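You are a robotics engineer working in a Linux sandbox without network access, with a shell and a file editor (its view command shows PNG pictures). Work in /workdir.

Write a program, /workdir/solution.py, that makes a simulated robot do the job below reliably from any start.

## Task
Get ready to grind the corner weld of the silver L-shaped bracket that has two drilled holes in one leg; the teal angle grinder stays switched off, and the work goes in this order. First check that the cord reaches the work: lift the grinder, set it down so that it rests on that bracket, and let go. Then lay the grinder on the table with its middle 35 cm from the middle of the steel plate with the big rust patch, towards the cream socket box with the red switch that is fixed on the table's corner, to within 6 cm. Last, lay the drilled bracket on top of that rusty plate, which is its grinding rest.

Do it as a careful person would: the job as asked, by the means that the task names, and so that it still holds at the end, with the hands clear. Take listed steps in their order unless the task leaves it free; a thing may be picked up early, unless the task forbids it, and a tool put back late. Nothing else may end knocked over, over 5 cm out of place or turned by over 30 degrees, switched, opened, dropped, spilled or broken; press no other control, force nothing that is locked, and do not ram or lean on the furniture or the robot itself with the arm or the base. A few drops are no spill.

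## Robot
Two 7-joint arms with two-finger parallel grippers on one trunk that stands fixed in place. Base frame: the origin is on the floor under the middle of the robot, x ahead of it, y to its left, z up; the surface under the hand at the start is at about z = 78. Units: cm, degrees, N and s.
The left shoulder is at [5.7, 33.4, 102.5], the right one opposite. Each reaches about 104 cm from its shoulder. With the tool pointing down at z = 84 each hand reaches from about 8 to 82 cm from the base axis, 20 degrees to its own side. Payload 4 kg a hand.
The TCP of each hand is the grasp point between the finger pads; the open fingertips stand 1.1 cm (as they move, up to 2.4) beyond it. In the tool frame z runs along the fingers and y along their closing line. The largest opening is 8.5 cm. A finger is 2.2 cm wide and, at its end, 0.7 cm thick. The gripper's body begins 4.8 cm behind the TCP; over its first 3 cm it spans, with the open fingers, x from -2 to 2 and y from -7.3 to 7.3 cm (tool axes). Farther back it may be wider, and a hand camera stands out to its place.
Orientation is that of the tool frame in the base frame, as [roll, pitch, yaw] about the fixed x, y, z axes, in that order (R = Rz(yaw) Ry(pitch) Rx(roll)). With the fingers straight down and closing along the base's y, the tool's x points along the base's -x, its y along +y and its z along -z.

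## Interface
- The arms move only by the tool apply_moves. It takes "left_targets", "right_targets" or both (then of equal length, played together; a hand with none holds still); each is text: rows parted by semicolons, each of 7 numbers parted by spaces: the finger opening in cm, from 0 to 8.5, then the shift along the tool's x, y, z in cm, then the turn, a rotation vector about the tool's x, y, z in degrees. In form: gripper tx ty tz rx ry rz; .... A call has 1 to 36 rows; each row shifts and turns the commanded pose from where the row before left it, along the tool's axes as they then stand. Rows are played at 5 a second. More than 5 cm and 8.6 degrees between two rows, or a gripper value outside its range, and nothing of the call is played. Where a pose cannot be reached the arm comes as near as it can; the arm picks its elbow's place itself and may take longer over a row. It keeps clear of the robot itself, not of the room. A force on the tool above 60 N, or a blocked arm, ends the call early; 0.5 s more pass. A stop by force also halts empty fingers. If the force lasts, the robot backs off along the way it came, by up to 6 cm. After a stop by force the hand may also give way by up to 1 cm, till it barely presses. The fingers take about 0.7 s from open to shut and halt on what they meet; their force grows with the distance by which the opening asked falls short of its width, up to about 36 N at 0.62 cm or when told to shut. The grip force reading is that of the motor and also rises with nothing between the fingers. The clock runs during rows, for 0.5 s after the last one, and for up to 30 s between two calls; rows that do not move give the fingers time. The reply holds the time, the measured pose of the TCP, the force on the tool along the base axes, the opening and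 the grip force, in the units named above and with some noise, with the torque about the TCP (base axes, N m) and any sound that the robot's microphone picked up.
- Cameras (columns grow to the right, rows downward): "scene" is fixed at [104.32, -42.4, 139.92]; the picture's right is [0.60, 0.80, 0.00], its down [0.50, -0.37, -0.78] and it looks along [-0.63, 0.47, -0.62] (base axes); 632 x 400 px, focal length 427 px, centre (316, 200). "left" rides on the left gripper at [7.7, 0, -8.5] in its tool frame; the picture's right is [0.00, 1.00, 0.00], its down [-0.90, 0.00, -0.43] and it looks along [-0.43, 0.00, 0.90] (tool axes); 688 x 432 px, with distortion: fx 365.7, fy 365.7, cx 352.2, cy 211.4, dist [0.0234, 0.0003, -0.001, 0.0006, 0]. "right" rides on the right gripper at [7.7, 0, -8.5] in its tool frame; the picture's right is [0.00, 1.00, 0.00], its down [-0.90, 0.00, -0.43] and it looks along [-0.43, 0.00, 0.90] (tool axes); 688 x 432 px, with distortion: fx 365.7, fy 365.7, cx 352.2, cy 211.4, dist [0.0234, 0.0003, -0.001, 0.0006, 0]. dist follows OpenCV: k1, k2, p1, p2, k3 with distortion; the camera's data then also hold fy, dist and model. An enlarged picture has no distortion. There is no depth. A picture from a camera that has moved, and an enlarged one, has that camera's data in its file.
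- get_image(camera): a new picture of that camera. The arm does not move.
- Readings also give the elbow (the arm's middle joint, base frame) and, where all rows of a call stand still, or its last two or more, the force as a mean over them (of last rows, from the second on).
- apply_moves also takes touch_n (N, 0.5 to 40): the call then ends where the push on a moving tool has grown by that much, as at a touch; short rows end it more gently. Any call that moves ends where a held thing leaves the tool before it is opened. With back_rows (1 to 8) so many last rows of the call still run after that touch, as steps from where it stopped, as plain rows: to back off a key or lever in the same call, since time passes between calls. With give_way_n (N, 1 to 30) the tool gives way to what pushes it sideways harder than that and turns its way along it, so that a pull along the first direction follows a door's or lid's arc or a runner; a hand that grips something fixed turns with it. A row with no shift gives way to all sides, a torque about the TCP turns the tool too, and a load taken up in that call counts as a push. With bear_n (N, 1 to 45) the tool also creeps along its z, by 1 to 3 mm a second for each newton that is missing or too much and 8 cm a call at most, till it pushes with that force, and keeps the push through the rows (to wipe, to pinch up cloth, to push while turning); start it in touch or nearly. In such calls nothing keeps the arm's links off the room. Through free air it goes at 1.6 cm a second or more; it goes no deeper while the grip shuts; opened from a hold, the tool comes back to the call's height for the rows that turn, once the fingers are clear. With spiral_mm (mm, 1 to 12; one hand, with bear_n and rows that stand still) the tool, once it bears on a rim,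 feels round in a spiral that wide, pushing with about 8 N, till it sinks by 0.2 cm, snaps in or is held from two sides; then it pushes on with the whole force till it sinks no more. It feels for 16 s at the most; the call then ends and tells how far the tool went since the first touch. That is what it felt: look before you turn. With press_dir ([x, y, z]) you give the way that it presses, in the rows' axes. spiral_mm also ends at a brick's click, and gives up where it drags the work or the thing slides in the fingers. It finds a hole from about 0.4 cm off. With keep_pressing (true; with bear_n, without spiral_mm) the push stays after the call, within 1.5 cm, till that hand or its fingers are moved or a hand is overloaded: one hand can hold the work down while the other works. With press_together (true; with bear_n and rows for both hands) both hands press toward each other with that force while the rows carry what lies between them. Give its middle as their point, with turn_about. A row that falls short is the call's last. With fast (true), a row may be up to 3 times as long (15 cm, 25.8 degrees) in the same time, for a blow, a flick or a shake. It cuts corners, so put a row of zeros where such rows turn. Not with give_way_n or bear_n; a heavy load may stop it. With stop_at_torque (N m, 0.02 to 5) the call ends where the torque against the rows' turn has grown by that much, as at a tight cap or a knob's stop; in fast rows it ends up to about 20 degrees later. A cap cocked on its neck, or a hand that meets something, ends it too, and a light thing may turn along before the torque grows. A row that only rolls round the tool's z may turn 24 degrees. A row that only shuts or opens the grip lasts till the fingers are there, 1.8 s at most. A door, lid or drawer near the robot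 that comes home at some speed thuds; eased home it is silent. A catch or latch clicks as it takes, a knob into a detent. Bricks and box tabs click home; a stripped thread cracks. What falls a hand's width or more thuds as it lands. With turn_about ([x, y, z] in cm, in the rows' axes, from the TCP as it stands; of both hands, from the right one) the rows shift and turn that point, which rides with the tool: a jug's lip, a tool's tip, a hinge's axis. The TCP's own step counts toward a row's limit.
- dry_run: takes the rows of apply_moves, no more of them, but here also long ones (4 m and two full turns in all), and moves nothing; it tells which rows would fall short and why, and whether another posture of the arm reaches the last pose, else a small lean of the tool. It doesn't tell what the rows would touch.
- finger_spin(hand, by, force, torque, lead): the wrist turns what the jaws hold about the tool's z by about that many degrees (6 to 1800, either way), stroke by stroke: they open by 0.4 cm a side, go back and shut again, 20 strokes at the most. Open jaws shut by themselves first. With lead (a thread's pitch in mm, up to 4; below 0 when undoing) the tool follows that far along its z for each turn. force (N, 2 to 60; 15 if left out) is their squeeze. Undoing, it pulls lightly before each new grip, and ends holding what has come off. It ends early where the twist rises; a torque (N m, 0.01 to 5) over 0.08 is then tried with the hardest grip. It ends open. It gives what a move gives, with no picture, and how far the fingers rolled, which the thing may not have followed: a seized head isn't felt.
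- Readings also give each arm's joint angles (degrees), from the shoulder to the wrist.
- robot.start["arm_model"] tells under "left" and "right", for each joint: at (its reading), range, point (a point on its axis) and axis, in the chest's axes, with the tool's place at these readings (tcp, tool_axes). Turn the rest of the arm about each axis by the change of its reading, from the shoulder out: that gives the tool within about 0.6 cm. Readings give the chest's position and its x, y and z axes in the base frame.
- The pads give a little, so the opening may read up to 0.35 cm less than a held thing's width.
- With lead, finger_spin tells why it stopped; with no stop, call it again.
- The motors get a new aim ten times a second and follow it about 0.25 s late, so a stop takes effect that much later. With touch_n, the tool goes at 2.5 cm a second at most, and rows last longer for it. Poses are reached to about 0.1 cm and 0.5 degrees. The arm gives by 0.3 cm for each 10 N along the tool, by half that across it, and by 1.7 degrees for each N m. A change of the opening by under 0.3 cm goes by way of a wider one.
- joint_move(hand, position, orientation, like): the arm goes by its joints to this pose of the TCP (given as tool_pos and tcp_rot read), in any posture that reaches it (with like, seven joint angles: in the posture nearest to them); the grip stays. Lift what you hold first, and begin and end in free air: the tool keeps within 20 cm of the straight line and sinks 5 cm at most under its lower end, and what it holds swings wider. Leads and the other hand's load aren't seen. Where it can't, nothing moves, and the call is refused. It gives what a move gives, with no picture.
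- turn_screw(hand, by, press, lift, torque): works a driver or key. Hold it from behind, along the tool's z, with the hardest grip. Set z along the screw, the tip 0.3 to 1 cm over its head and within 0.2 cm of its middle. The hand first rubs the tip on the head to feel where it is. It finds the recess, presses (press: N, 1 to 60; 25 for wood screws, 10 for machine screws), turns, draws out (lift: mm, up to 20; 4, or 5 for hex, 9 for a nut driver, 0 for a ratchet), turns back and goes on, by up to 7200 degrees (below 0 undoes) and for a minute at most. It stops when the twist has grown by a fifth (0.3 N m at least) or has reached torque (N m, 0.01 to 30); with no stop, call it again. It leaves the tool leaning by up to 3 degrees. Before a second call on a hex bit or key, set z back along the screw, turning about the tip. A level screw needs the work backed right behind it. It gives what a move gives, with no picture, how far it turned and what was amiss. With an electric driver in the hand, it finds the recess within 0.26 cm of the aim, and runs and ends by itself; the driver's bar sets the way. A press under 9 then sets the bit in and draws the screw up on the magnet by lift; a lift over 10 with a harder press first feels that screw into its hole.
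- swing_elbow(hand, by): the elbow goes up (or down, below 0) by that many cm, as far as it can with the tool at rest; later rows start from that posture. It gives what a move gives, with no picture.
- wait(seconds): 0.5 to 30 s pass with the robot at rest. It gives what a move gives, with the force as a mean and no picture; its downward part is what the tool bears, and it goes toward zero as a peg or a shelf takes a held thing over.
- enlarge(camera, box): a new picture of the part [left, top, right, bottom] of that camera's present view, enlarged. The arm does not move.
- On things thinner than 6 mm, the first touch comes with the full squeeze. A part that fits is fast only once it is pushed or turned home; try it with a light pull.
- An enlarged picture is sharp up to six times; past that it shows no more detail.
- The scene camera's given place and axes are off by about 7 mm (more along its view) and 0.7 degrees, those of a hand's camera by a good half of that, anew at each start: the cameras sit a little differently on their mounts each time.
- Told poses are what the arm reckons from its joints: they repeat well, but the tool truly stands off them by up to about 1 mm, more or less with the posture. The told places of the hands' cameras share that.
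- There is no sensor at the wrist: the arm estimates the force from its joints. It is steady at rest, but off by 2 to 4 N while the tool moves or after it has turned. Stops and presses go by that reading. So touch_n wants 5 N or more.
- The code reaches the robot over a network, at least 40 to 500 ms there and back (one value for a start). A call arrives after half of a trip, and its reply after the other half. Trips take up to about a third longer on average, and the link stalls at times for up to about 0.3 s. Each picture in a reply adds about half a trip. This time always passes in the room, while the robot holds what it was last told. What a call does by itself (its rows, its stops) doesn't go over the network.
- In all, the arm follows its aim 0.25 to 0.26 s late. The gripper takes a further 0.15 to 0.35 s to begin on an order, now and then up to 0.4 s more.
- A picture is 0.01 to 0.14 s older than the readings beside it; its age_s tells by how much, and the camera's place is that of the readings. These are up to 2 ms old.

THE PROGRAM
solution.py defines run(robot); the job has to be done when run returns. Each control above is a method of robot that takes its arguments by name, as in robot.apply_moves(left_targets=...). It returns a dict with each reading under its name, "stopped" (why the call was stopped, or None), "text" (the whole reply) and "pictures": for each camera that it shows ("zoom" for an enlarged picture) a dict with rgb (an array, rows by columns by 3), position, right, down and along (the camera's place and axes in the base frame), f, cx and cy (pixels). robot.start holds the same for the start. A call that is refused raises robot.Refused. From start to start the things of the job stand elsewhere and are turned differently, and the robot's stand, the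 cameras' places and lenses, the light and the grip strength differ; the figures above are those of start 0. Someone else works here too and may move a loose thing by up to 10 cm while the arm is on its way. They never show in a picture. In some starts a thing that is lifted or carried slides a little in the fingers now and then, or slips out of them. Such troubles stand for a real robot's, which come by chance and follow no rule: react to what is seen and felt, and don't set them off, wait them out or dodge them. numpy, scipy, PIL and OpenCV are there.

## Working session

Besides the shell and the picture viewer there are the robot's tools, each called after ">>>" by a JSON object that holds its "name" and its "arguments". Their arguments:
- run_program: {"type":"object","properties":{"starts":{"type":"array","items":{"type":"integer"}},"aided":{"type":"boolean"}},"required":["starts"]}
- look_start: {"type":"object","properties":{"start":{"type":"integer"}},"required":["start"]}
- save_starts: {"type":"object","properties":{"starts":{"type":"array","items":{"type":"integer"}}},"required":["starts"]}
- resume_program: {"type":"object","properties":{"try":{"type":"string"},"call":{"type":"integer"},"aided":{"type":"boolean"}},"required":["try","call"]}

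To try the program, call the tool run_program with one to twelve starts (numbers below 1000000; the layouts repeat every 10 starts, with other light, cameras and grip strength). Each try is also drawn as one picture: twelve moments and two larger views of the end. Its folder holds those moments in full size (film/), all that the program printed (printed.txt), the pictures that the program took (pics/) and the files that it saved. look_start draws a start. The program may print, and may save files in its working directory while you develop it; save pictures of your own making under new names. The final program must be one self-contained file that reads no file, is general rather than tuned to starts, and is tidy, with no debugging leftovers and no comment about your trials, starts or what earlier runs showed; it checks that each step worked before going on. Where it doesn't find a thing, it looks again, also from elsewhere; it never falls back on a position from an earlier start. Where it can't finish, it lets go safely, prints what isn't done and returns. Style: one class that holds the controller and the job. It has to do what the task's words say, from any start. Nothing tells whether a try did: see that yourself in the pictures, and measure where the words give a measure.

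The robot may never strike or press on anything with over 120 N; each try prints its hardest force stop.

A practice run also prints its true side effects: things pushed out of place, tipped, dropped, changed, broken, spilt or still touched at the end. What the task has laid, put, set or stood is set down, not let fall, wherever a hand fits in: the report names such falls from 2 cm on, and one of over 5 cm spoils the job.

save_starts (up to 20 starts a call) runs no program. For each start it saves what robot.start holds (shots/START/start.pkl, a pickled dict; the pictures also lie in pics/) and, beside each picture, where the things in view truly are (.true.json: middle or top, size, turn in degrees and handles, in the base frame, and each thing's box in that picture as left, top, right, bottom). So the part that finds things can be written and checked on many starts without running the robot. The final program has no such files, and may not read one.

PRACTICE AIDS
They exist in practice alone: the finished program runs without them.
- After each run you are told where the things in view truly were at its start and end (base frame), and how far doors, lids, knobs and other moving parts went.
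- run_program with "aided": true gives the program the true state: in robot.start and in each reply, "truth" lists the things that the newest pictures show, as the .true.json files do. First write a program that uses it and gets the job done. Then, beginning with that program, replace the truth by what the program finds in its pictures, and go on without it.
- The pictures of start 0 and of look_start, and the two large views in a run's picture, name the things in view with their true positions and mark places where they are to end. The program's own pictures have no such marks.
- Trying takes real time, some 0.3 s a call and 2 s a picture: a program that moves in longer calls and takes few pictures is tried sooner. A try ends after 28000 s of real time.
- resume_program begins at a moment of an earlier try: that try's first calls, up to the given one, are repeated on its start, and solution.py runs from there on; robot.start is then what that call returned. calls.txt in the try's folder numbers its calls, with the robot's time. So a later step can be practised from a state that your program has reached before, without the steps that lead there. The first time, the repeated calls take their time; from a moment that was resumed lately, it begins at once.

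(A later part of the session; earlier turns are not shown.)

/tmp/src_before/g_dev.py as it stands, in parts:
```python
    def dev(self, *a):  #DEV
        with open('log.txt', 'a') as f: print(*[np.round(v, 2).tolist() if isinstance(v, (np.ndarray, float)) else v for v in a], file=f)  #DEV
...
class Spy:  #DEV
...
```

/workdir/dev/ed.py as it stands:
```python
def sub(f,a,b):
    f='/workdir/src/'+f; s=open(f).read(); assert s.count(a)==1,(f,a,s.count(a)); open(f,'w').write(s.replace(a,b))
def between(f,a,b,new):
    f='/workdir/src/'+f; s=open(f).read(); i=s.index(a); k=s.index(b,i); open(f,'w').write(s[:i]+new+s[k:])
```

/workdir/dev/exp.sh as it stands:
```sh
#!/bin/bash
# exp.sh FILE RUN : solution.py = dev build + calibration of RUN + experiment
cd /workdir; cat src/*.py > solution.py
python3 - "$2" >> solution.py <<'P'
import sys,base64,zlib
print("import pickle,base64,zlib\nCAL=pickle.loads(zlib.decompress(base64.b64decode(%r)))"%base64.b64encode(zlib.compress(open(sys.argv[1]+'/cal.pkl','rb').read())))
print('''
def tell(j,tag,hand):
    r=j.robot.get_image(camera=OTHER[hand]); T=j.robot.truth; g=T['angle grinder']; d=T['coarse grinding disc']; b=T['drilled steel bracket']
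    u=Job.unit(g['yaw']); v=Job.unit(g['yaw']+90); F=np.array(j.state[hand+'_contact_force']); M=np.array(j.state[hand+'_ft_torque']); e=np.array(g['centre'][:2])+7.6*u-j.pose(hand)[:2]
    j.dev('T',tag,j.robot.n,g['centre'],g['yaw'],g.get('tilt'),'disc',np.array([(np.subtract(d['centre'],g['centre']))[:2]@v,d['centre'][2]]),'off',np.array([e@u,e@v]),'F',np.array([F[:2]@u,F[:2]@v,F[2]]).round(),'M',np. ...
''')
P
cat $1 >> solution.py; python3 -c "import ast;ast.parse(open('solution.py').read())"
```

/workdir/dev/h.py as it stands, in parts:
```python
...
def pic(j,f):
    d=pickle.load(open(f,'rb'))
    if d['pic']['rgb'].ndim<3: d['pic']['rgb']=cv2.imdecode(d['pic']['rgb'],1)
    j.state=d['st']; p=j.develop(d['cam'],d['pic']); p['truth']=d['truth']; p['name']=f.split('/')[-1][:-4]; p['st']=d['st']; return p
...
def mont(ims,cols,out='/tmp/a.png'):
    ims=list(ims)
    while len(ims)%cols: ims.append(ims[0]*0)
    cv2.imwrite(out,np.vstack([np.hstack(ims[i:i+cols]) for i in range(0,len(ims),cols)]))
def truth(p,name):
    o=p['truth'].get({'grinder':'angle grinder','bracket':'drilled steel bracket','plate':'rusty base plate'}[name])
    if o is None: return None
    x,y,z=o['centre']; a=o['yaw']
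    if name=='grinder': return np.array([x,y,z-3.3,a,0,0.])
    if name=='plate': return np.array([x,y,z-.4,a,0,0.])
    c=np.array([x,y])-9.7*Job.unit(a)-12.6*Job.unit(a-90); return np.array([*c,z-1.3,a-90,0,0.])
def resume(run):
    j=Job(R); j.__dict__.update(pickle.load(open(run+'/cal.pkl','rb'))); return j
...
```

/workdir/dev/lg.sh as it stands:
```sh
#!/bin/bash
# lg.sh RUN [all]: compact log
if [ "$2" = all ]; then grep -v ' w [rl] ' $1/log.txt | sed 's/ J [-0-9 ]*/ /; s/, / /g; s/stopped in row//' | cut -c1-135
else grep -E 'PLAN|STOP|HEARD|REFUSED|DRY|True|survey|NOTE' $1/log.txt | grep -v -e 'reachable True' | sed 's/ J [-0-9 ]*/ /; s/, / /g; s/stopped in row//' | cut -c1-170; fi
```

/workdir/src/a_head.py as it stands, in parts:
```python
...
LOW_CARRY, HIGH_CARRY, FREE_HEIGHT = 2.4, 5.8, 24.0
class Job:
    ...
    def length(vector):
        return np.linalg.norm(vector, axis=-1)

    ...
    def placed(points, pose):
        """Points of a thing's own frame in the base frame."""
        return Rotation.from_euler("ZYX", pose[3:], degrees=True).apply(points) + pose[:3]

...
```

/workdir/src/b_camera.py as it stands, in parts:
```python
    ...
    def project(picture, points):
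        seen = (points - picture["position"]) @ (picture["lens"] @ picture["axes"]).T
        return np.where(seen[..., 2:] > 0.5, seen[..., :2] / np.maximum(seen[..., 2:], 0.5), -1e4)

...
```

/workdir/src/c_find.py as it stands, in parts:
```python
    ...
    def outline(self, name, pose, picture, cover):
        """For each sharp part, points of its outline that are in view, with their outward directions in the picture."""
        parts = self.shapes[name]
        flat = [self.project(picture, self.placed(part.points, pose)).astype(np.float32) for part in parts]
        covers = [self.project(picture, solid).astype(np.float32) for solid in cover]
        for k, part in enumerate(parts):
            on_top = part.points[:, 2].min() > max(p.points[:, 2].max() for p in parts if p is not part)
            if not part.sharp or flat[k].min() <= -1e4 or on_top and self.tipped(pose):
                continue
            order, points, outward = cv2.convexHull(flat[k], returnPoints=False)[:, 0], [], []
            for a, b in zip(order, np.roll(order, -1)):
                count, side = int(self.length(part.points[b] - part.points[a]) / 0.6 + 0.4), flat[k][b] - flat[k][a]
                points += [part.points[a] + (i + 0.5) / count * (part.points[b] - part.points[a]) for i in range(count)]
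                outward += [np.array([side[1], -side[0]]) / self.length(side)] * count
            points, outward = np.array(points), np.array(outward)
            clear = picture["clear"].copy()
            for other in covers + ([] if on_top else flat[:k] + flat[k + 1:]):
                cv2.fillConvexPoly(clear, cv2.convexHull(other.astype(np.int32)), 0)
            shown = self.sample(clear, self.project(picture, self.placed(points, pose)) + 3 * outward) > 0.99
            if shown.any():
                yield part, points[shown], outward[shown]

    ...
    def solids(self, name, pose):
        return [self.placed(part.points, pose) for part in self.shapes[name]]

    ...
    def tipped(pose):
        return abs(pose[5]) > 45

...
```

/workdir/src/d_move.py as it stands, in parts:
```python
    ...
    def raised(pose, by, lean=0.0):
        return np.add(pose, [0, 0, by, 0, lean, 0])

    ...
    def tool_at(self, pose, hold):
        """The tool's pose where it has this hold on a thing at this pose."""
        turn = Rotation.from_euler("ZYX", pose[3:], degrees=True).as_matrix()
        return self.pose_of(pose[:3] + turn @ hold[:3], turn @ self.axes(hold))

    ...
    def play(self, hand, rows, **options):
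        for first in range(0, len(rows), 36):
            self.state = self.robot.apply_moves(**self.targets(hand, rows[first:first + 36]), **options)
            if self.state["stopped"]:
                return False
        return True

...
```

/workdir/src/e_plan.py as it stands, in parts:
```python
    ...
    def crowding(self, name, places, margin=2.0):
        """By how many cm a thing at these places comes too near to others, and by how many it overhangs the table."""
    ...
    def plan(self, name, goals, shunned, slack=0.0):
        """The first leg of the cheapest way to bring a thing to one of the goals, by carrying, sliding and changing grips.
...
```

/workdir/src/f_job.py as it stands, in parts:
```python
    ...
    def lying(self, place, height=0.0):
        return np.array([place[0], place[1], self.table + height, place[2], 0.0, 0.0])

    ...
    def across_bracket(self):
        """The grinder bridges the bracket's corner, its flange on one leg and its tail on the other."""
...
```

```bash
cd /workdir; cat dev/t3.py | head -30; cat > /tmp/tv.py <<'P'
import sys; sys.path.insert(0,'/workdir/dev')
from h import *
ims=[]
for run,cal,ns_,pose in [('027_start201','018_start201',[1,2,3,6,7,8],[36.6,11.4,81.1,124.4,-2.6,-75.6]),('028_start404','028_start404',[43,44,45,47,48,49],[66.55,-21.31,81.11,52.26,-3.94,76.61])]:
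    j=resume('runs/'+cal); pose=np.array(pose)
    for n in ns_:
        p=pic(j,glob.glob('runs/%s/p%03d_*.pkl'%(run,n))[0]); c=j.placed(np.array([6.,0,5]),pose); px=j.project(p,c); w=int(2*18*p['lens'][0,0]/np.linalg.norm(c-p['position']))
        h=int(w*.75); im=cv2.getRectSubPix(p['rgb'][...,::-1].copy(),(w,h),tuple(map(float,px))); im=cv2.resize(im,(400,300),interpolation=cv2.INTER_CUBIC)
        q=(j.project(p,j.solids('grinder',pose)[0])-px)*400/w+[200,150]
        for a in q[::2]: cv2.circle(im,tuple(map(int,a)),1,(0,0,255),-1)
        ims.append(im)
mont(ims,4)
P
python3 /tmp/tv.py
```

```text
import sys; sys.path.insert(0,'/workdir/dev')
from h import *
def draw(j,name,pose,p,reach=.45,size=(516,324),crop=True):
    im=p['rgb'][...,::-1].copy(); S=3; im=cv2.resize(im,None,fx=S,fy=S,interpolation=cv2.INTER_CUBIC); allp=[]
    for _,pts,out,px,blur,tr in j.edges(name,pose,p,reach,()):
        for a,b,t in zip(j.project(p,j.placed(pts,pose)),px,tr):
            cv2.circle(im,tuple(int(S*v+1.5) for v in a),2,(0,255,255),-1); cv2.circle(im,tuple(int(S*v+1.5) for v in b),2,(0,0,255) if t>.45 else (255,0,0),-1); allp.append(a*S)
    if crop and allp:
        allp=np.array(allp); c=(allp.min(0)+allp.max(0))/2; w=max(np.ptp(allp[:,0]),np.ptp(allp[:,1])*size[0]/size[1])+60
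        im=cv2.getRectSubPix(im,(int(w),int(w*size[1]/size[0])),tuple(map(float,c)))
    return cv2.resize(im,size,interpolation=cv2.INTER_AREA)
if __name__=='__main__':
  ims=[]
  for run in sorted(glob.glob('runs/015*')):
    j,ps=setup(run)
    for name,tag in (('grinder','glook'),('bracket','blook'),('plate','plook')):
        t=time.time(); T=truth(ps[-1],name); j.tops=[]
        c=j.candidates(name,ps,ns['AREA'],j.table,4); t1=time.time()
        rs=[j.refine(name,q,ps) for q in c]
        k=np.argmin([np.hypot(*(r[0]-T)[:2]) for r in rs]); e=rs[k][0]-T; e[3]=(e[3]+90)%180-90 if name=='plate' else j.wrap(e[3])
        p=pic(j,glob.glob(run+'/*'+tag+'.pkl')[0]); r=j.refine(name,rs[k][0],[p],True); e2=r[0]-T; e2[3]=(e2[3]+90)%180-90
        print(run[9:],name[0],k,e[[0,1,3]],np.array(j.tops),np.array([r[1] for r in rs]),'|',e2,'%.2f %d'%r[1:],'%.1f %.1f'%(t1-t,time.time()-t1))
        if run[-2:] in('t6','10','19'): ims.append(draw(j,name,T,p))
  mont(ims,3)
```

View /tmp/a.png

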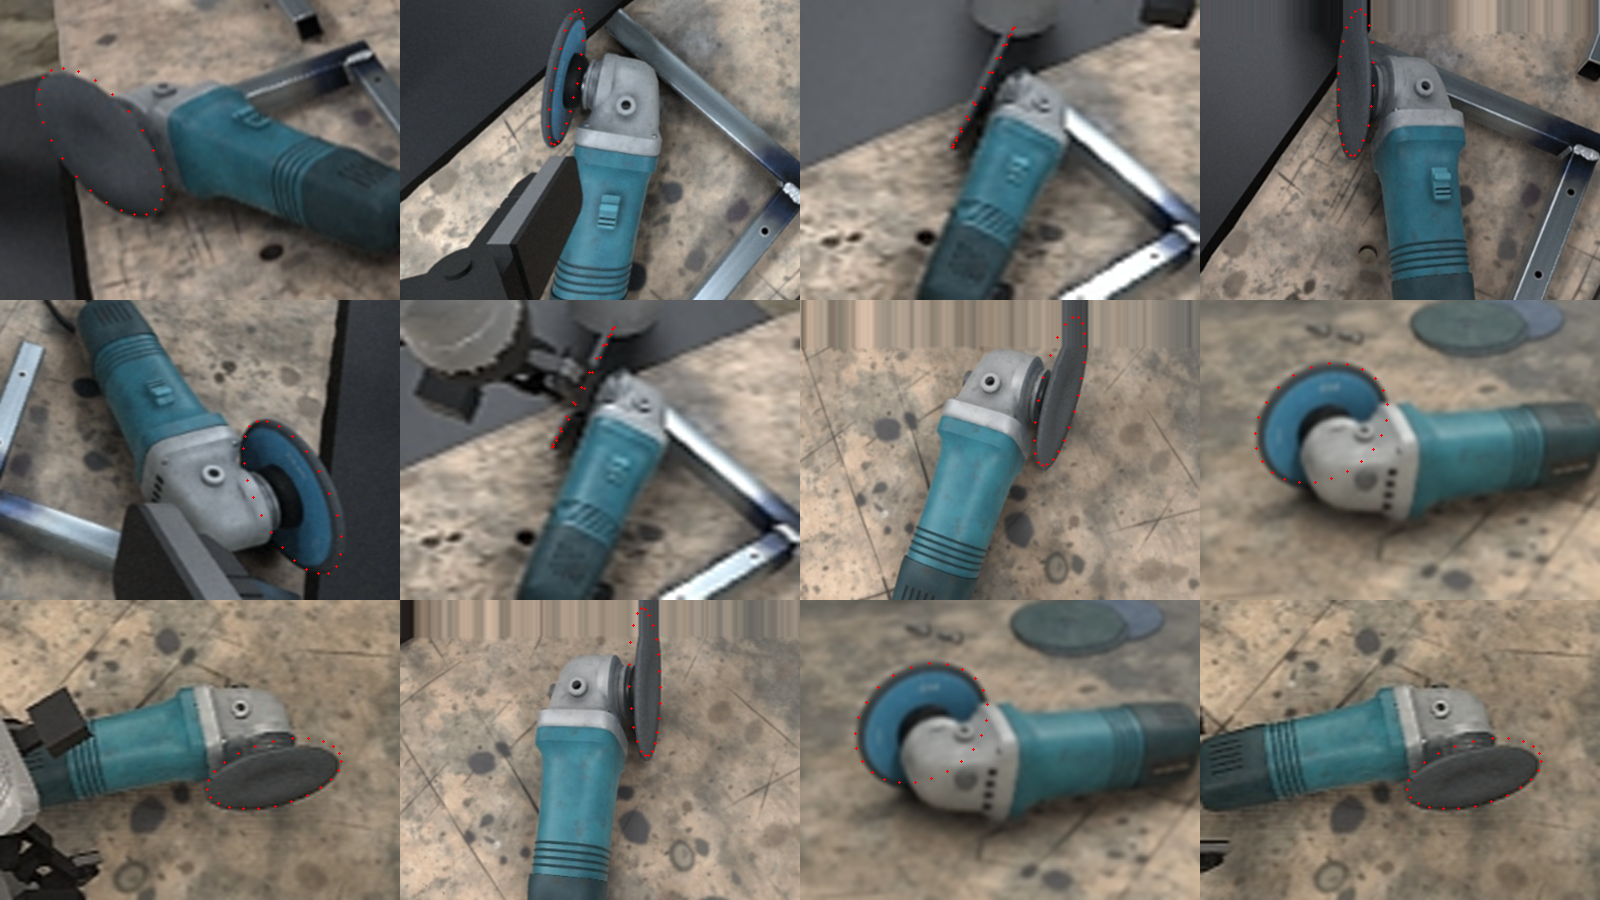

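```bash
cd /workdir; PYTHONPATH=dev python3 - <<'P'
from ed import *
sub('c_find.py','''        for k, part in enumerate(parts):
            on_top = part.points[:, 2].min() > max(p.points[:, 2].max() for p in parts if p is not part)
            if not part.sharp or flat[k].min() <= -1e4 or on_top and self.tipped(pose):
                continue
''','''        eye = Rotation.from_euler("ZYX", pose[3:], degrees=True).apply(picture["position"] - pose[:3], inverse=True)
        for k, part in enumerate(parts):
            on_top = part.points[:, 2].min() > max(p.points[:, 2].max() for p in parts if p is not part)
            averted = on_top and eye[2] - part.points[:, 2].mean() < 0.15 * self.length(eye)
            if not part.sharp or flat[k].min() <= -1e4 or averted:
                continue
''')
P
python3 dev/ttip.py
```

```text
029_start503 [138, 139] up
      [ 44.8  13.6  80.5 332.2  -1.    1.2] 0.63/83 0.46/88 0.40/101 0.27/69 0.28/82 0.28/84 0.22/88 0.22/91 0.15/88 T0.56/58 T0.52/63 T0.49/68 T0.38/79 0.86/77
   -> True up 4.9
029_start503 [151, 152, 153] up
      [ 44.7  13.3  80.7 334.   -0.1   0.5] 0.95/210 0.95/209 0.95/208 0.95/209 0.95/209 0.94/211 T0.73/153
   -> True up 4.1
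029_start503 [151, 152, 153] up
      [ 44.7  13.3  80.7 -26.   -0.1   0.5] 0.95/211
   -> True up 0.2
029_start503 [156, 157, 158] up
      [ 44.8  13.4  80.7 334.1  -0.1   1.2] 0.94/206 0.93/207 0.93/207 0.93/207 0.92/208 T0.64/190 0.56/212
   -> True up 3.4
027_start201 [1, 2, 3] tip
      [ 36.5  11.9  81.  124.6  -3.1 -78.2] 0.63/205 0.61/202 0.41/196 T0.81/154 T0.64/163 T0.82/156 T0.64/162 0.64/206
   -> True tip 2.2
027_start201 [1, 2, 3] tip
      [ 36.4  11.9  81.  124.6  -3.  -78.1] T0.81/156 T0.81/158 T0.64/163 0.65/204
   -> True tip 0.7
027_start201 [1, 2, 3] tip
      [ 36.5  11.9  81.  124.6  -3.1 -78.2] 0.64/204 0.64/204 0.63/205 0.48/200 0.41/196 0.33/190 0.20/187 T0.81/155 T0.65/162 T0.82/154 T0.65/162 0.64/206
   -> True tip 5.7
027_start201 [6, 7, 8] tip
      [ 36.7  11.4  81.2 124.3  -3.  -77.9] 0.73/199 0.72/198 0.41/222 T0.93/164 T0.58/175 T0.93/165 T0.58/174 0.73/197
   -> True tip 2.3
027_start201 [6, 7, 8] tip
      [ 36.7  11.4  81.2 124.3  -2.9 -77.9] T0.93/163 T0.93/165 T0.67/146 0.73/197
   -> True tip 0.8
027_start201 [13, 14] tip
      [ 36.6  11.8  81.5 125.   -1.4 -79.1] T0.80/48 0.59/88 0.56/89 0.45/66 0.39/93 T0.84/46 T0.42/75 T0.82/47 T0.47/78 0.59/85
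   -> True tip 2.8
028_start404 [43, 44, 45] tip
      [ 66.4 -21.4  81.3  52.   -4.7  80. ] 0.60/170 0.59/171 0.44/163 T0.59/137 T0.92/145 T0.58/136 T0.92/145 0.59/171
   -> True tip 3.4
028_start404 [43, 44, 45] tip
      [ 66.4 -21.4  81.3  52.   -5.   79.9] T0.92/145 T0.58/131 T0.92/145 0.59/171
   -> True tip 0.9
028_start404 [43, 44, 45] tip
      [ 66.4 -21.4  81.3  52.   -4.7  80. ] 0.59/171 0.59/171 0.47/172 0.44/163 0.36/169 0.35/179 0.27/178 0.25/164 0.18/161 T0.58/136 T0.92/145 T0.59/136 T0.92/145 0.59/171
   -> True tip 7.2
028_start404 [47, 48, 49] tip
      [ 66.5 -21.4  81.3  52.   -4.7  79.7] 0.64/199 0.64/199 0.50/205 T0.63/160 T0.92/172 T0.63/160 T0.92/172 0.65/198
   -> True tip 2.3
028_start404 [47, 48, 49] tip
      [ 66.5 -21.4  81.3  52.   -5.   79.7] T0.91/173 T0.63/161 T0.91/173 0.65/198
   -> True tip 0.6
028_start404 [54, 55] tip
      [ 66.3 -21.5  81.4  53.3  -4.7  81.3] T0.88/68 T0.60/76 T0.84/69 0.48/100
   -> True tip 0.4
```

```bash
cd /workdir; dev/lg.sh runs/029_start506 all | sed -n 13,48p; echo; grep -l HEARD runs/*/log.txt | while read f; do echo $f; grep HEARD $f | cut -c1-220; done
```

```text
  find grinder [37.88 -45.92 77.9 90.81 0.1 -0.2] 0.89/313 0.88/313 0.30/267 0.21/348
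  find bracket [44.83 21.13 77.87 186.45 0.22 -0.31] 0.96/564
  find plate [64.95 3.46 77.94 89.82 -0.0 0.0] 0.94/574 0.94/574 0.44/555 0.41/564
survey 77.94 [97.0 -63.5] [80.06 -28.11] 0.03 87
PLAN grinder 97.1 r0A>[38 -7 361] | l0A>[39 14 -38]
#26 86.1 j r 37.87 -45.36 101.94 90.9 -35.9 F 0 0 0 w 8.5 0 
  find grinder [37.85 -45.94 77.94 90.83 0.09 -0.01] 0.92/201
  stays bracket 0.96 160.8
  stays plate 0.96 115.2
#30 89.2 a r 37.79 -45.35 91.05 90.9 -36.0 F 0 0 -2 w 8.5 0 
  find grinder [37.85 -45.85 77.94 90.75 0.09 -0.01] 0.89/54
#33 91.4 a r 37.86 -43.51 88.61 90.4 -36.0 F 0 -1 -1 w 8.5 0 
#34 96.7 a r 37.85 -38.25 81.33 90.7 -36.0 F 0 0 0 w 8.5 0 
  stays grinder 0.99 48.0
#37 99.7 a r 37.75 -38.25 81.36 90.5 -35.9 F -3 2 1 w 7.59 23 
#38 101.4 a r 37.82 -38.34 82.84 90.7 -34.7 F -1 -1 -15 w 7.59 23 
#39 103.9 a r 37.81 -38.17 87.13 90.8 -32.2 F 0 1 -18 w 7.59 22 
  stays grinder 1.0 47.4
  stays bracket 0.95 160.8
hold [0.0 0.0 0.0 0.0 0.0 0.0] 
#42 113.3 a r 46.17 -9.01 83.85 31.4 -33.7 F 1 -2 -17 w 7.59 23 HEARD click click click click
#43 115.7 a r 45.26 -6.73 83.82 1.4 -32.8 F 2 0 -18 w 7.59 23 
  stays grinder 0.92 57.6
  stays bracket 0.96 161.4
hold [0.0 0.0 0.0 0.0 0.0 0.0] 
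#46 117.7 a r 45.49 -6.81 83.7 0.4 -35.7 F 1 0 -18 w 7.59 23 
#47 121.1 a r 45.48 -6.89 81.43 0.5 -34.7 F -1 0 -16 w 7.59 23 STOP  13 (right hand): the forc 
#49 123.3 a r 45.58 -6.91 81.42 0.3 -34.7 F 0 0 -8 w 7.59 23 
#51 125.5 a r 45.54 -6.91 81.41 0.4 -34.8 F 2 -2 0 w 7.59 23 
#53 129.3 a r 45.38 -6.95 81.38 0.8 -34.1 F 1 -1 0 w 8.5 0 
#54 130.6 a r 44.8 -6.92 81.21 0.2 -35.7 F 5 -2 6 w 8.5 0 
#55 133.8 a r 41.65 -6.92 84.39 0.8 -34.8 F 1 0 0 w 8.5 0 
#56 135.7 a r 38.12 -6.99 90.42 0.9 -33.9 F 0 0 1 w 8.5 0 
#57 137.5 a r 38.14 -7.02 101.95 0.9 -33.8 F 0 1 0 w 8.5 0 
  find grinder [37.59 -6.88 77.85 0.98 -0.04 0.31] 0.95/212
  stays bracket 0.95 224.4

runs/018_start201/log.txt
#79 200.8 a l 36.91 19.16 92.51 136.8 -33.9 F 1 2 -1 w 8.53 0 J 67 51 67 91 -22 94 -131  HEARD thud, click, click
runs/020_start201/log.txt
#44 240.4 a l 31.04 18.57 86.83 137.3 -35.5 F 2 0 -2 w 8.53 0 J 73 54 65 102 -26 85 -133  HEARD click
runs/021_start201/log.txt
#72 285.9 a l 32.62 19.17 86.68 132.4 -36.1 F 4 1 0 w 8.57 0 J 72 54 64 101 -24 84 -130  HEARD click
#78 299.8 a l 36.69 22.79 86.56 133.2 -36.2 F 6 -2 -7 w 8.57 0 J 65 56 64 98 -23 83 -126  HEARD click
runs/022_start201/log.txt
#1 200.8 a l 36.82 19.2 92.51 136.8 -33.7 F 2 1 0 w 8.53 0 J 67 51 67 91 -22 93 -131  HEARD thud, click
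runs/029_start506/log.txt
#42 113.3 a r 46.17 -9.01 83.85 31.4 -33.7 F 1 -2 -17 w 7.59 23 J -13 50 -67 132 115 48 -103  HEARD click, click, click, click
```

```bash
cd /workdir; cat src/a_head.py; cat src/e_plan.py
```

```text
"""Rest the angle grinder on the drilled bracket, lay it aside, then lay the bracket on the rusty plate.

Units are cm, degrees and N, in the base frame.
A tool pose is [x, y, z, yaw, lean, roll]: yaw is where the camera side faces, lean tips the wrist away from that side.
A thing's pose is [x, y, z, heading, pitch, roll], with z the height of what it lies on.
"""
from collections import namedtuple
from itertools import combinations, groupby, product

import cv2
import numpy as np
from scipy import ndimage, sparse
from scipy.optimize import least_squares
from scipy.sparse.csgraph import dijkstra
from scipy.spatial.transform import Rotation

HANDS = ("right", "left")
OTHER = {"right": "left", "left": "right"}
MIRROR = {"right": 1.0, "left": -1.0}
SHOULDER = {"right": np.array([5.7, -33.4, 102.5]), "left": np.array([5.7, 33.4, 102.5])}
UPPER_ARM, FOREARM, HAND = 42.1, 31.4, 31.0
CAMERA_AT, CAMERA_LOOK = np.array([7.7, 0.0, -8.5]), np.array([-0.4305, 0.0, 0.9026])
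OPEN = 8.5
AREA = (5.0, -90.0, 125.0, 90.0)

# A convex piece of a thing: its colour as colours() gives it, how far off it is no longer that colour, and whether
# its outline is sharp enough to measure.
Part = namedtuple("Part", "points colour spread sharp")
# How freely a fit may change each number of a thing's pose.
FLAT = np.array([5, 5, 0.003, 20, 0.01, 0.01])
LOOSE = np.array([5, 5, 1.0, 20, 4, 4])
SNUG = np.array([0.04, 0.04, 0.04, 0.2, 0.3, 0.5])

# Tool poses of the right hand, z above the table; the left hand's are their mirror images.
# The table is surveyed from VIEWS, and an idle hand watches from LOOKOUT.
VIEWS = np.array([[37, -30, 39, 150, 15, 0], [55, -20, 38, 90, 32, 0], [65, -26, 36, 10, 35, 0],
                  [68, -47, 38, -20, 50, 0], [46, -48, 38, 10, 25, 0]], float)
LOOKOUT = np.array([40, -47, 36, 62, 65, 0], float)

# A way to hold a thing: the tool's pose in the thing's frame, the width between the pads, the opening to come with,
# and whether it serves to lift, and to slide along the table. Only the flange grip, where the disc's rim bears on the
# gripper, keeps the grinder level in the air. All grips stay clear of its switch.
Grip = namedtuple("Grip", "pose width opening lifts slides")
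GRIPS = {"grinder": [Grip((7.6, 0, 3.4, 0, 36, 0), 7.6, OPEN, True, True)]
         + [Grip((-3.0, 0, 3.3, turn, lean, 0), 6.0, OPEN, False, True) for turn, lean in ((0, 32), (180, 0), (180, 20))],
         "bracket": [Grip((8.0, 1.25, 2.75 + lean / 200, turn, lean, 0), 2.5, 6.0, True, False)
                     for turn in (0, 180) for lean in (0, 20, 38)]}
GRINDER_MIDDLE, ON_ITS_SIDE = np.array([0.0, 0.0, 3.3]), 78.0
STACK = ("plate", "bracket", "grinder")
WEIGHT = {"grinder": 18.0, "bracket": 5.0}
# Circles (x, y, radius) that cover a thing and the open fingers beside it.
SPINE = {"grinder": [(-14, 0, 2), (-9, 0, 3.5), (-3, 0, 5.5), (2, 0, 4), (7.6, 0, 6), (12, 0, 5)],
         "bracket": [(1.2, 18, 2), (1.2, 12, 2), (1.2, 6, 2), (1.2, 1.2, 2), (8, 1.2, 4.5), (15, 1.2, 2), (22, 1.2, 3)]}
LOW_CARRY, HIGH_CARRY, FREE_HEIGHT = 2.4, 5.8, 24.0


class Job:
    def __init__(self, robot):
        self.robot = robot
        self.state = robot.start
        self.opening = dict.fromkeys(HANDS, OPEN)
        self.table = 78.0
        self.mount = {camera: np.zeros(6) for camera in (*HANDS, "scene")}
        self.white = {}
        self.shapes = self.make_shapes()
        self.where = {}
        self.box = self.extent = self.clutter = None

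    # ---- geometry

    @staticmethod
    def wrap(angle):
        return (angle + 180.0) % 360.0 - 180.0

    @staticmethod
    def unit(angle):
        return np.stack([np.cos(np.radians(angle)), np.sin(np.radians(angle))], -1)

    @staticmethod
    def bearing(vector):
        return np.degrees(np.arctan2(vector[..., 1], vector[..., 0]))

    @staticmethod
    def length(vector):
        return np.linalg.norm(vector, axis=-1)

    @staticmethod
    def placed(points, pose):
        """Points of a thing's own frame in the base frame."""
        return Rotation.from_euler("ZYX", pose[3:], degrees=True).apply(points) + pose[:3]

    def frame(self, hand):
        return (np.array(self.state[hand + "_tool_pos"], float),
                Rotation.from_euler("xyz", self.state[hand + "_tcp_rot"], degrees=True).as_matrix())

    # ---- planning

    def carried(self, places, x, y):
        """Where a point of a thing is when the thing is at these places (x, y, heading)."""
        return places[..., :2] + x * self.unit(places[..., 2]) + y * self.unit(places[..., 2] + 90)

    def crowding(self, name, places, margin=2.0):
        """By how many cm a thing at these places comes too near to others, and by how many it overhangs the table."""
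        others = np.any([self.footprint(n, self.where[n]) for n in STACK if n != name], 0)
        room = ndimage.distance_transform_edt(~(self.clutter & self.extent | others))
        outside = ndimage.distance_transform_edt(~ndimage.binary_erosion(self.extent, iterations=3))
        if name != "grinder":
            outside += np.maximum(10 - ndimage.distance_transform_edt(~self.footprint("grinder", self.where["grinder"])), 0)
        crowded, overhang = 0.0, 0.0
        for x, y, radius in SPINE[name]:
            cells = np.moveaxis(self.carried(places, x, y) - AREA[:2], -1, 0)[::-1]
            crowded += np.maximum(radius + margin - ndimage.map_coordinates(room, cells, order=1, mode="nearest"), 0)
            overhang += ndimage.map_coordinates(outside, cells, order=1, mode="nearest")
        return crowded, overhang

    def effort(self, name, places, hand, grip, aloft):
        """The strain of holding a thing at these places, and that of also coming to it or leaving it there."""
        x, y, z, turn, lean, _ = grip.pose
        tools = np.zeros((*places.shape[:-1], 6)) + [0, 0, self.table + z + aloft * LOW_CARRY, turn, lean, 0]
        tools[..., :2] = self.carried(places, x, y)
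        tools[..., 3] += places[..., 2]
        holding = self.strain(hand, tools, WEIGHT[name] * aloft)
        tools[..., :2] -= 8 * np.sin(np.radians(lean)) * self.unit(tools[..., 3])
        tools[..., 2] += 8 * np.cos(np.radians(lean))
        return holding, np.maximum(holding, self.strain(hand, tools))

    def plan(self, name, goals, shunned, slack=0.0):
        """The first leg of the cheapest way to bring a thing to one of the goals, by carrying, sliding and changing grips.

        Gives the hand, the grip and the stretches, each as (aloft, places). shunned holds added costs of (hand, grip).
        Where there is no way, it plans again with less margin to the arm's limits.
        """
        def price(strain, limit=1.0):
            return np.where(strain > limit + slack, np.inf, np.maximum(strain - 0.3, 0) ** 2)

        def link(source, sink, cost):
            usable = np.isfinite(cost)
            edges.append((source[usable], sink[usable], cost[usable].astype(np.float32)))

        start, pitch, edges = self.where[name], np.array([3.0, 3.0, 15.0]), []
        corner = np.array([start[0] % 3 + 12, start[1] % 3 - 75, start[3]])
        grid = corner + pitch * np.moveaxis(np.indices((33, 50, 24)), 0, -1)
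        first = tuple(np.round((start[[0, 1, 3]] - corner) / pitch).astype(int))
        modes = [(hand, grip, aloft) for hand in HANDS for grip in GRIPS[name] for aloft in (True, False)
                 if (grip.lifts if aloft else grip.slides)]
        nodes = np.arange((len(modes) + 1) * grid[..., 0].size, dtype=np.int32).reshape(-1, *grid.shape[:3])
        crowded, overhang = self.crowding(name, grid)
        overhang[[0, -1]] = overhang[:, [0, -1]] = np.inf
        landing = 6 * crowded + 10 * overhang
        for m, (hand, grip, aloft) in enumerate(modes):
            holding, reaching = self.effort(name, grid, hand, grip, aloft)
            toll = 8 * price(holding) + (1 + 0.08 * crowded + 2 * overhang if aloft else 2.5 + landing)
            for hop in filter(any, product((-1, 0, 1), repeat=3)):
                sideways = np.abs(self.unit(grid[..., 2] + 90) @ hop[:2] + hop[2]) * (0 if grip.lifts else 3)
                onward = [np.roll(layer, np.negative(hop), (0, 1, 2)) for layer in (nodes[m], toll)]
                link(nodes[m], onward[0], self.length(hop) * (toll + onward[1]) / 2 + sideways)
            taking = 40 * price(reaching, 0.9)
            taking[first] = 40 * price(reaching[first], 1.05) if aloft or start[2] < self.table + 1.8 else np.inf
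            link(nodes[-1], nodes[m], 30 + taking + shunned.get((hand, grip), 0))
            link(nodes[m], nodes[-1], 1 + 10 * price(reaching) + landing)
            if grip.lifts and not aloft:
                link(nodes[m], nodes[m - 1], np.full_like(landing, 3))
                link(nodes[m - 1], nodes[m], 3 + landing)
        source, sink, cost = map(np.concatenate, zip(*edges))
        graph = sparse.csr_matrix((cost, (source, sink)), shape=(nodes.size, nodes.size))
        spent, before = dijkstra(graph, indices=nodes[-1][first], return_predecessors=True)

        ends = []
        for goal, extra in goals:
            place = goal[[0, 1, 3]]
            around = ((place - corner) // pitch).astype(int) + list(product((0, 1), repeat=3))
            cells = tuple((around % grid.shape[:3]).T)
            for m, (hand, grip, aloft) in enumerate(modes):
                if aloft or goal[2] < self.table + 0.3:
                    node = min(nodes[m][cells], key=lambda n: spent[n])
                    _, leaving = self.effort(name, place, hand, grip, aloft)
                    ends.append((spent[node] + extra + 40 * price(leaving), node, place))
        total, node, place = min(ends, key=lambda end: end[0])
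        if not np.isfinite(total):
            if slack > 0.5:
                raise RuntimeError("the arms can't bring the %s there" % name)
            return self.plan(name, goals, shunned, slack + 0.3)

        way = []
        while before[node] >= 0:
            m, *cell = np.unravel_index(node, nodes.shape)
            way.insert(0, (m, grid[tuple(cell)]))
            node = before[node]
        way.append((way[-1][0], place))
        self.dev_plan(name, total, way, modes)  #DEV
        stretches = []
        for m, steps in groupby(way, key=lambda step: step[0]):
            if m == len(modes):
                break
            stretches.append((modes[m][2], self.smoothed(np.array([place for _, place in steps]))))
        return *modes[way[0][0]][:2], [stretch for stretch in stretches if len(stretch[1]) > 1]

    @staticmethod
    def smoothed(places):
        places[:, 2] = np.unwrap(places[:, 2], period=360)
        for _ in range(3):
            places[1:-1] = (places[:-2] + 2 * places[1:-1] + places[2:]) / 4
        return places
```

```bash
cd /workdir; grep -E "^#(3[7-9]|4[23]) " runs/029_start506/log.txt; python3 - <<'P'
import sys; sys.path.insert(0,'/workdir/dev')
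from h import *
run='runs/029_start506'; j=resume(run)
ims=[cv2.resize(pic(j,glob.glob('%s/p%03d_*.pkl'%(run,n))[0])['rgb'][...,::-1],(790,500)) for n in (25,41,45,60)]
mont(ims,2)
P
sed -n 40,46p runs/029_start506/calls.txt | cut -c1-300
```

```text
#37 99.7 a r 37.75 -38.25 81.36 90.5 -35.9 F -3 2 1 w 7.59 23 J -52 42 -21 116 -22 47 141  
#38 101.4 a r 37.82 -38.34 82.84 90.7 -34.7 F -1 -1 -15 w 7.59 23 J -51 39 -21 116 -21 49 139  
#39 103.9 a r 37.81 -38.17 87.13 90.8 -32.2 F 0 1 -18 w 7.59 22 J -50 32 -22 115 -20 54 135  
#42 113.3 a r 46.17 -9.01 83.85 31.4 -33.7 F 1 -2 -17 w 7.59 23 J -13 50 -67 132 115 48 -103  HEARD click, click, click, click
#43 115.7 a r 45.26 -6.73 83.82 1.4 -32.8 F 2 0 -18 w 7.59 23 J 7 51 -64 124 98 68 -129  
40 104.1 s get_image
41 104.5 s get_image
42 113.3 s apply_moves
43 115.7 s apply_moves
44 116.0 s get_image
45 116.3 s get_image
46 117.7 s apply_moves
```

View /tmp/a.png

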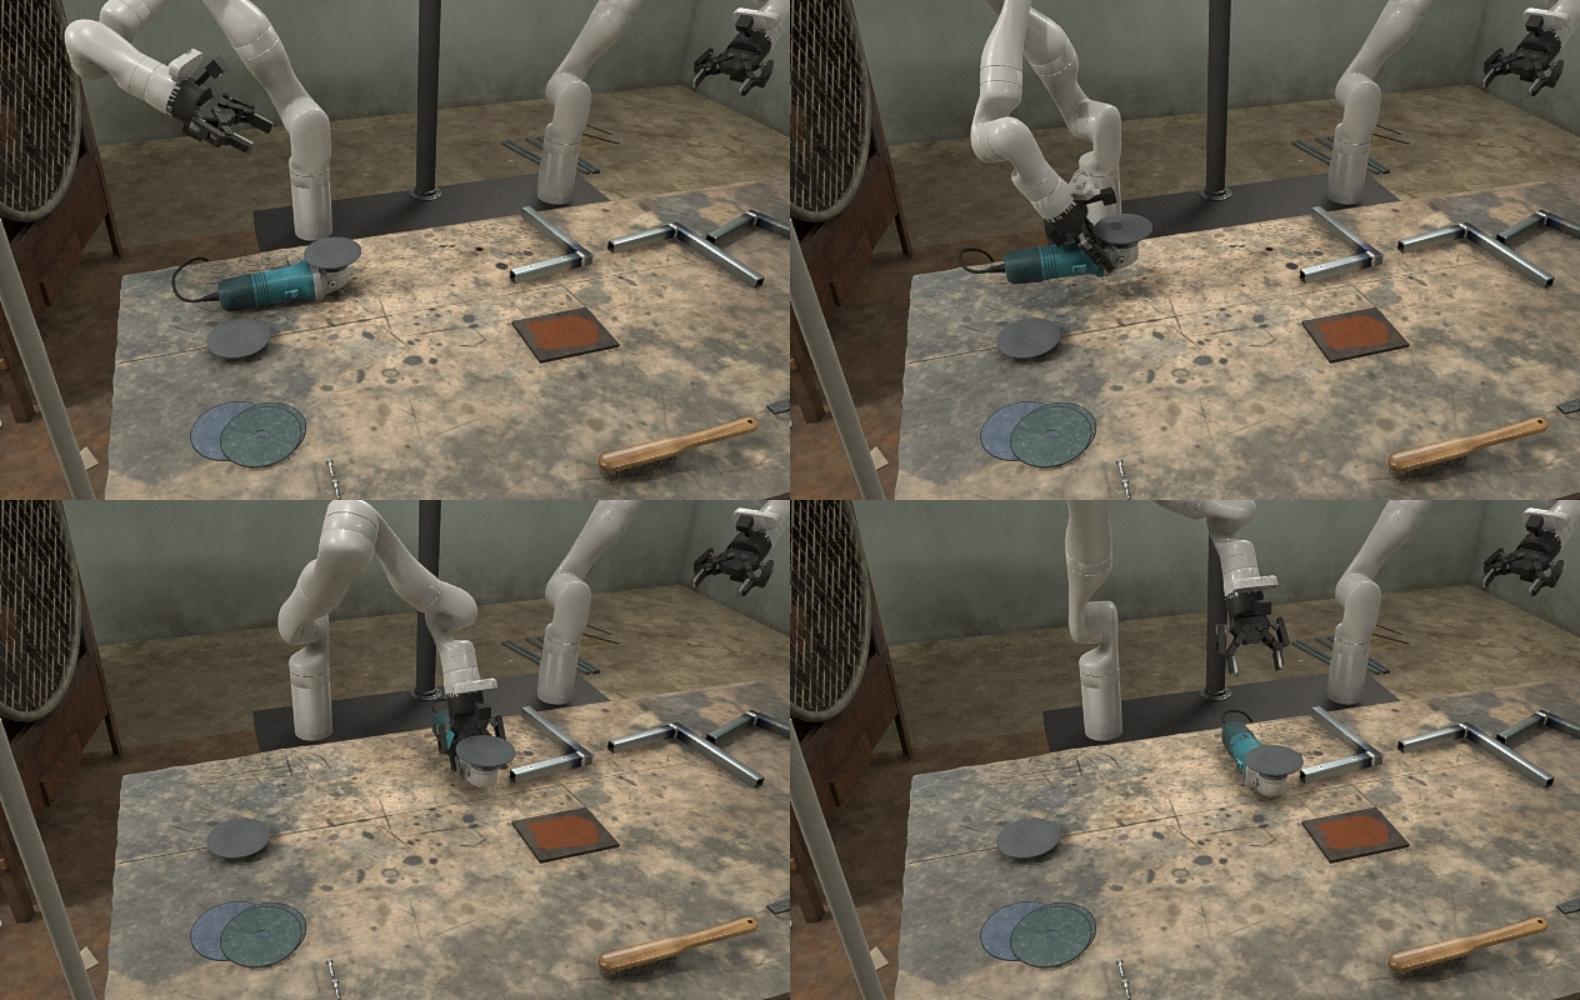

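```bash
cd /workdir
cat > /tmp/x1.py <<'P'
def run(robot):
    robot=Spy(robot); j=Job(robot); j.__dict__.update(CAL); j.opening['right']=0.0
    hand,grip,st=j.plan('grinder',j.across_bracket(),{})
    places=st[0][1]; hold=j.raised(grip.pose,0,-3.0)
    crowded=j.crowding('grinder',places,1.0)[0]>0
    heights=np.where(ndimage.binary_dilation(crowded),HIGH_CARRY,LOW_CARRY)
    path=[j.tool_at(j.lying(p,h),hold) for p,h in zip(places,heights)][1:]
    rows=j.rows(hand,path,1.5,4.0)
    robot.get_image(camera='scene'); j.dev([ (k,{a:b for a,b in v.items() if a not in ('name','box')}) for k,v in robot.truth.items() if 'grind' in k])
    for i in range(0,len(rows),6):
        j.play(hand,rows[i:i+6]); j.dev(j.state['text'][-200:] if j.state.get('heard') else ''); tell(j,i,hand)
    j.dev([ (k,{a:b for a,b in v.items() if a not in ('name','box')}) for k,v in robot.truth.items() if 'grind' in k])
P
dev/exp.sh /tmp/x1.py runs/029_start506
```

```text
(no output)
```

>>> {"name": "resume_program", "arguments": {"try": "029_start506", "call": 41, "aided": true}}

```text
start 506: the program ran to its end; ended at 126 s after 17 calls; force stops 0; side effects: grinder is still touched; grinder/cap is still touched; picture: runs/030_start506/film.png
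truly, at the start (base frame, cm): angle grinder middle [37.8, -45.8, 81.3], turned 91.0 degrees; drilled steel bracket middle [33.5, 10.0, 79.3], turned -83.0 degrees; work table top [60.0, 5.0, 78.0], turned -90.0 degrees; rusty base plate middle [64.8, 3.4, 78.4], turned -90.0 degrees; coarse grinding disc middle [37.6, -34.5, 86.3], turned 91.0 degrees; grinder switch middle [41.1, -43.6, 81.0], slid to -0.0 (shut 0.0, open 1.0); fine grinding disc middle [50.0, -55.0, 78.9], turned -90.0 degrees; fibre sanding disc middle [73.2, -53.2, 78.2], turned -60.0 degrees; fibre sanding disc middle [74.0, -54.1, 78.4], turned -20.0 degrees; fibre sanding disc middle [71.2, -58.5, 78.1], turned -90.0 degrees; small bolt middle [83.5, -45.0, 78.4], turned -90.0 degrees; steel bracket middle [50.7, 39.1, 79.3], turned -83.0 degrees; small bolt middle [87.5, -45.0, 78.4], turned -90.0 degrees
truly, at the end (base frame, cm): angle grinder middle [37.7, -7.0, 83.9], turned 1.0 degrees; drilled steel bracket middle [33.5, 10.0, 79.3], turned -83.0 degrees; work table top [60.0, 5.0, 78.0], turned -90.0 degrees; rusty base plate middle [64.8, 3.4, 78.4], turned -90.0 degrees; coarse grinding disc middle [49.3, -6.7, 88.5], turned 1.0 degrees; steel bracket middle [50.7, 39.1, 79.3], turned -83.0 degrees; weld spatter middle [38.0, 35.9, 78.1], turned -130.0 degrees; steel bracket middle [52.0, 63.9, 79.3], turned -70.0 degrees
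truly, parts that move: grinder switch slides from 0 (shut) to 10 (open) mm: -0 at the start, -0 to -0 on the way, -0 at the end
```

```bash
cd /workdir; cat runs/030_start506/log.txt | cut -c1-420; echo; dev/lg.sh runs/029_start504 all | grep -n -E "NOTE|PLAN"
```

```text
PLAN grinder 97.1 r0A>[38, -7, 361] | l0A>[39, 14, -38]
[('angle grinder', {'centre': [37.9, -45.8, 87.3], 'size': [29.0, 7.6, 7.1], 'yaw': 90.0, 'tilt': 0, 'foot_top_z': [83.8, 90.9]}), ('grinder switch', {'centre': [41.2, -43.6, 86.9], 'handles': [[41.7, -43.2, 86.9]], 'moves': 'slides', 'axis': [-0.01, 1.0, 0.0], 'now': 0.0, 'shut_open': [0.0, 1.0]}), ('coarse grinding disc', {'centre': [37.8, -34.2, 91.8], 'size': [11.5, 11.5, 1.8], 'yaw': 90.0, 'tilt': 0, 'foot_top_z
#2 108.3 a r 37.78 -32.41 83.73 90.9 -33.0 F 0 0 -18 w 7.59 23 J -46 36 -26 121 -23 42 132  

T 0 3 [37.9, -40.0, 83.9] 91.0 1 disc [-0.1, 88.5] off [0.01, 0.01] F [0.0, 0.0, -18.0] M [0.03, -0.87, -0.17] b -83.0
#4 110.8 a r 37.7 -26.44 83.78 91.0 -33.1 F -1 0 -18 w 7.59 23 J -40 35 -30 126 -27 35 128  

T 6 5 [37.8, -34.0, 83.9] 91.0 1 disc [-0.1, 88.5] off [0.04, 0.03] F [0.0, 1.0, -18.0] M [-0.14, -0.79, -0.21] b -83.0
#6 113.2 a r 38.02 -20.34 83.79 89.1 -33.1 F 0 0 -18 w 7.59 23 J -33 35 -35 128 -32 27 122  

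T 12 7 [37.9, -28.0, 83.9] 89.0 1 disc [0.0, 88.6] off [-0.06, -0.01] F [-0.0, -0.0, -18.0] M [0.1, -1.0, -0.16] b -83.0
#8 115.7 a r 40.93 -14.66 83.84 74.5 -33.0 F 1 0 -19 w 7.59 23 J -29 37 -45 131 -36 8 103  

T 18 9 [38.8, -21.9, 84.1] 74.0 1 disc [-0.14, 88.7] off [0.05, 0.05] F [0.0, -1.0, -19.0] M [0.14, -0.93, 0.09] b -83.0
#10 118.5 a r 44.76 -11.37 84.27 53.2 -33.4 F 2 0 -19 w 7.59 23 J -24 43 -58 132 -60 -18 101  

T 24 11 [40.2, -17.4, 84.4] 53.0 1 disc [0.03, 89.1] off [0.04, 0.01] F [1.0, -2.0, -19.0] M [0.14, -0.96, -0.05] b -83.0
#12 121.0 a r 46.2 -8.95 83.96 31.5 -33.1 F 0 0 -18 w 7.59 23 J -12 48 -64 132 -66 -44 77  

T 30 13 [39.7, -12.9, 84.1] 31.0 1 disc [0.04, 88.7] off [-0.01, -0.04] F [0.0, 1.0, -18.0] M [-0.09, -0.93, -0.28] b -83.0
#14 123.5 a r 45.65 -7.34 83.86 8.9 -32.9 F 0 0 -17 w 7.59 23 J 4 48 -61 127 -78 -60 56  

T 36 15 [38.2, -8.4, 84.0] 9.0 1 disc [-0.1, 88.6] off [0.08, 0.12] F [0.0, -1.0, -17.0] M [0.08, -0.74, -0.11] b -83.0
#16 125.1 a r 45.33 -6.84 83.81 1.2 -32.8 F 1 0 -18 w 7.59 23 J 9 48 -59 124 -83 -63 51  

T 42 17 [37.7, -7.0, 83.9] 1.0 1 disc [0.1, 88.5] off [-0.03, -0.03] F [1.0, -0.0, -18.0] M [-0.0, -0.85, -0.03] b -83.0
[('angle grinder', {'centre': [37.7, -7.0, 83.9], 'size': [29.0, 7.6, 7.1], 'yaw': 1.0, 'tilt': 1, 'foot_top_z': [80.2, 87.6]}), ('grinder switch', {'centre': [40.0, -10.3, 83.5], 'handles': [[40.3, -10.8, 83.5]], 'moves': 'slides', 'axis': [1.0, 0.02, 0.01], 'now': -0.0, 'shut_open': [0.0, 1.0]}), ('coarse grinding disc', {'centre': [49.3, -6.7, 88.5], 'size': [11.5, 11.5, 1.8], 'yaw': 1.0, 'tilt': 1, 'foot_top_z': 

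18:PLAN grinder 89.05 r0s>[62 -21 70] r0A>[47 -3 340] | l0A>[48 14 -29]
51:PLAN grinder 40.82 l0A>[48 14 -29]
84:PLAN grinder 100.51 l0A>[49 -4 -30] | r0A>[61 -16 -15] r0s>[81 -18 0]
103:NOTE changed grinder [1.48 -0.77 -4.58 362.09 -5.79 0.69]
105:hold [-0.87 -0.14 3.95 -2.16 -5.73 -0.91] NOTE abort
116:NOTE changed bracket [0.65 -11.37 -0.08 -2.16 -0.2 -2.28]
119:NOTE leg failed
120:PLAN grinder 59.25 r0A>[62 -20 -13] r0s>[81 -18 0]
157:PLAN bracket 39.96 r4A>[58 22 270]
```

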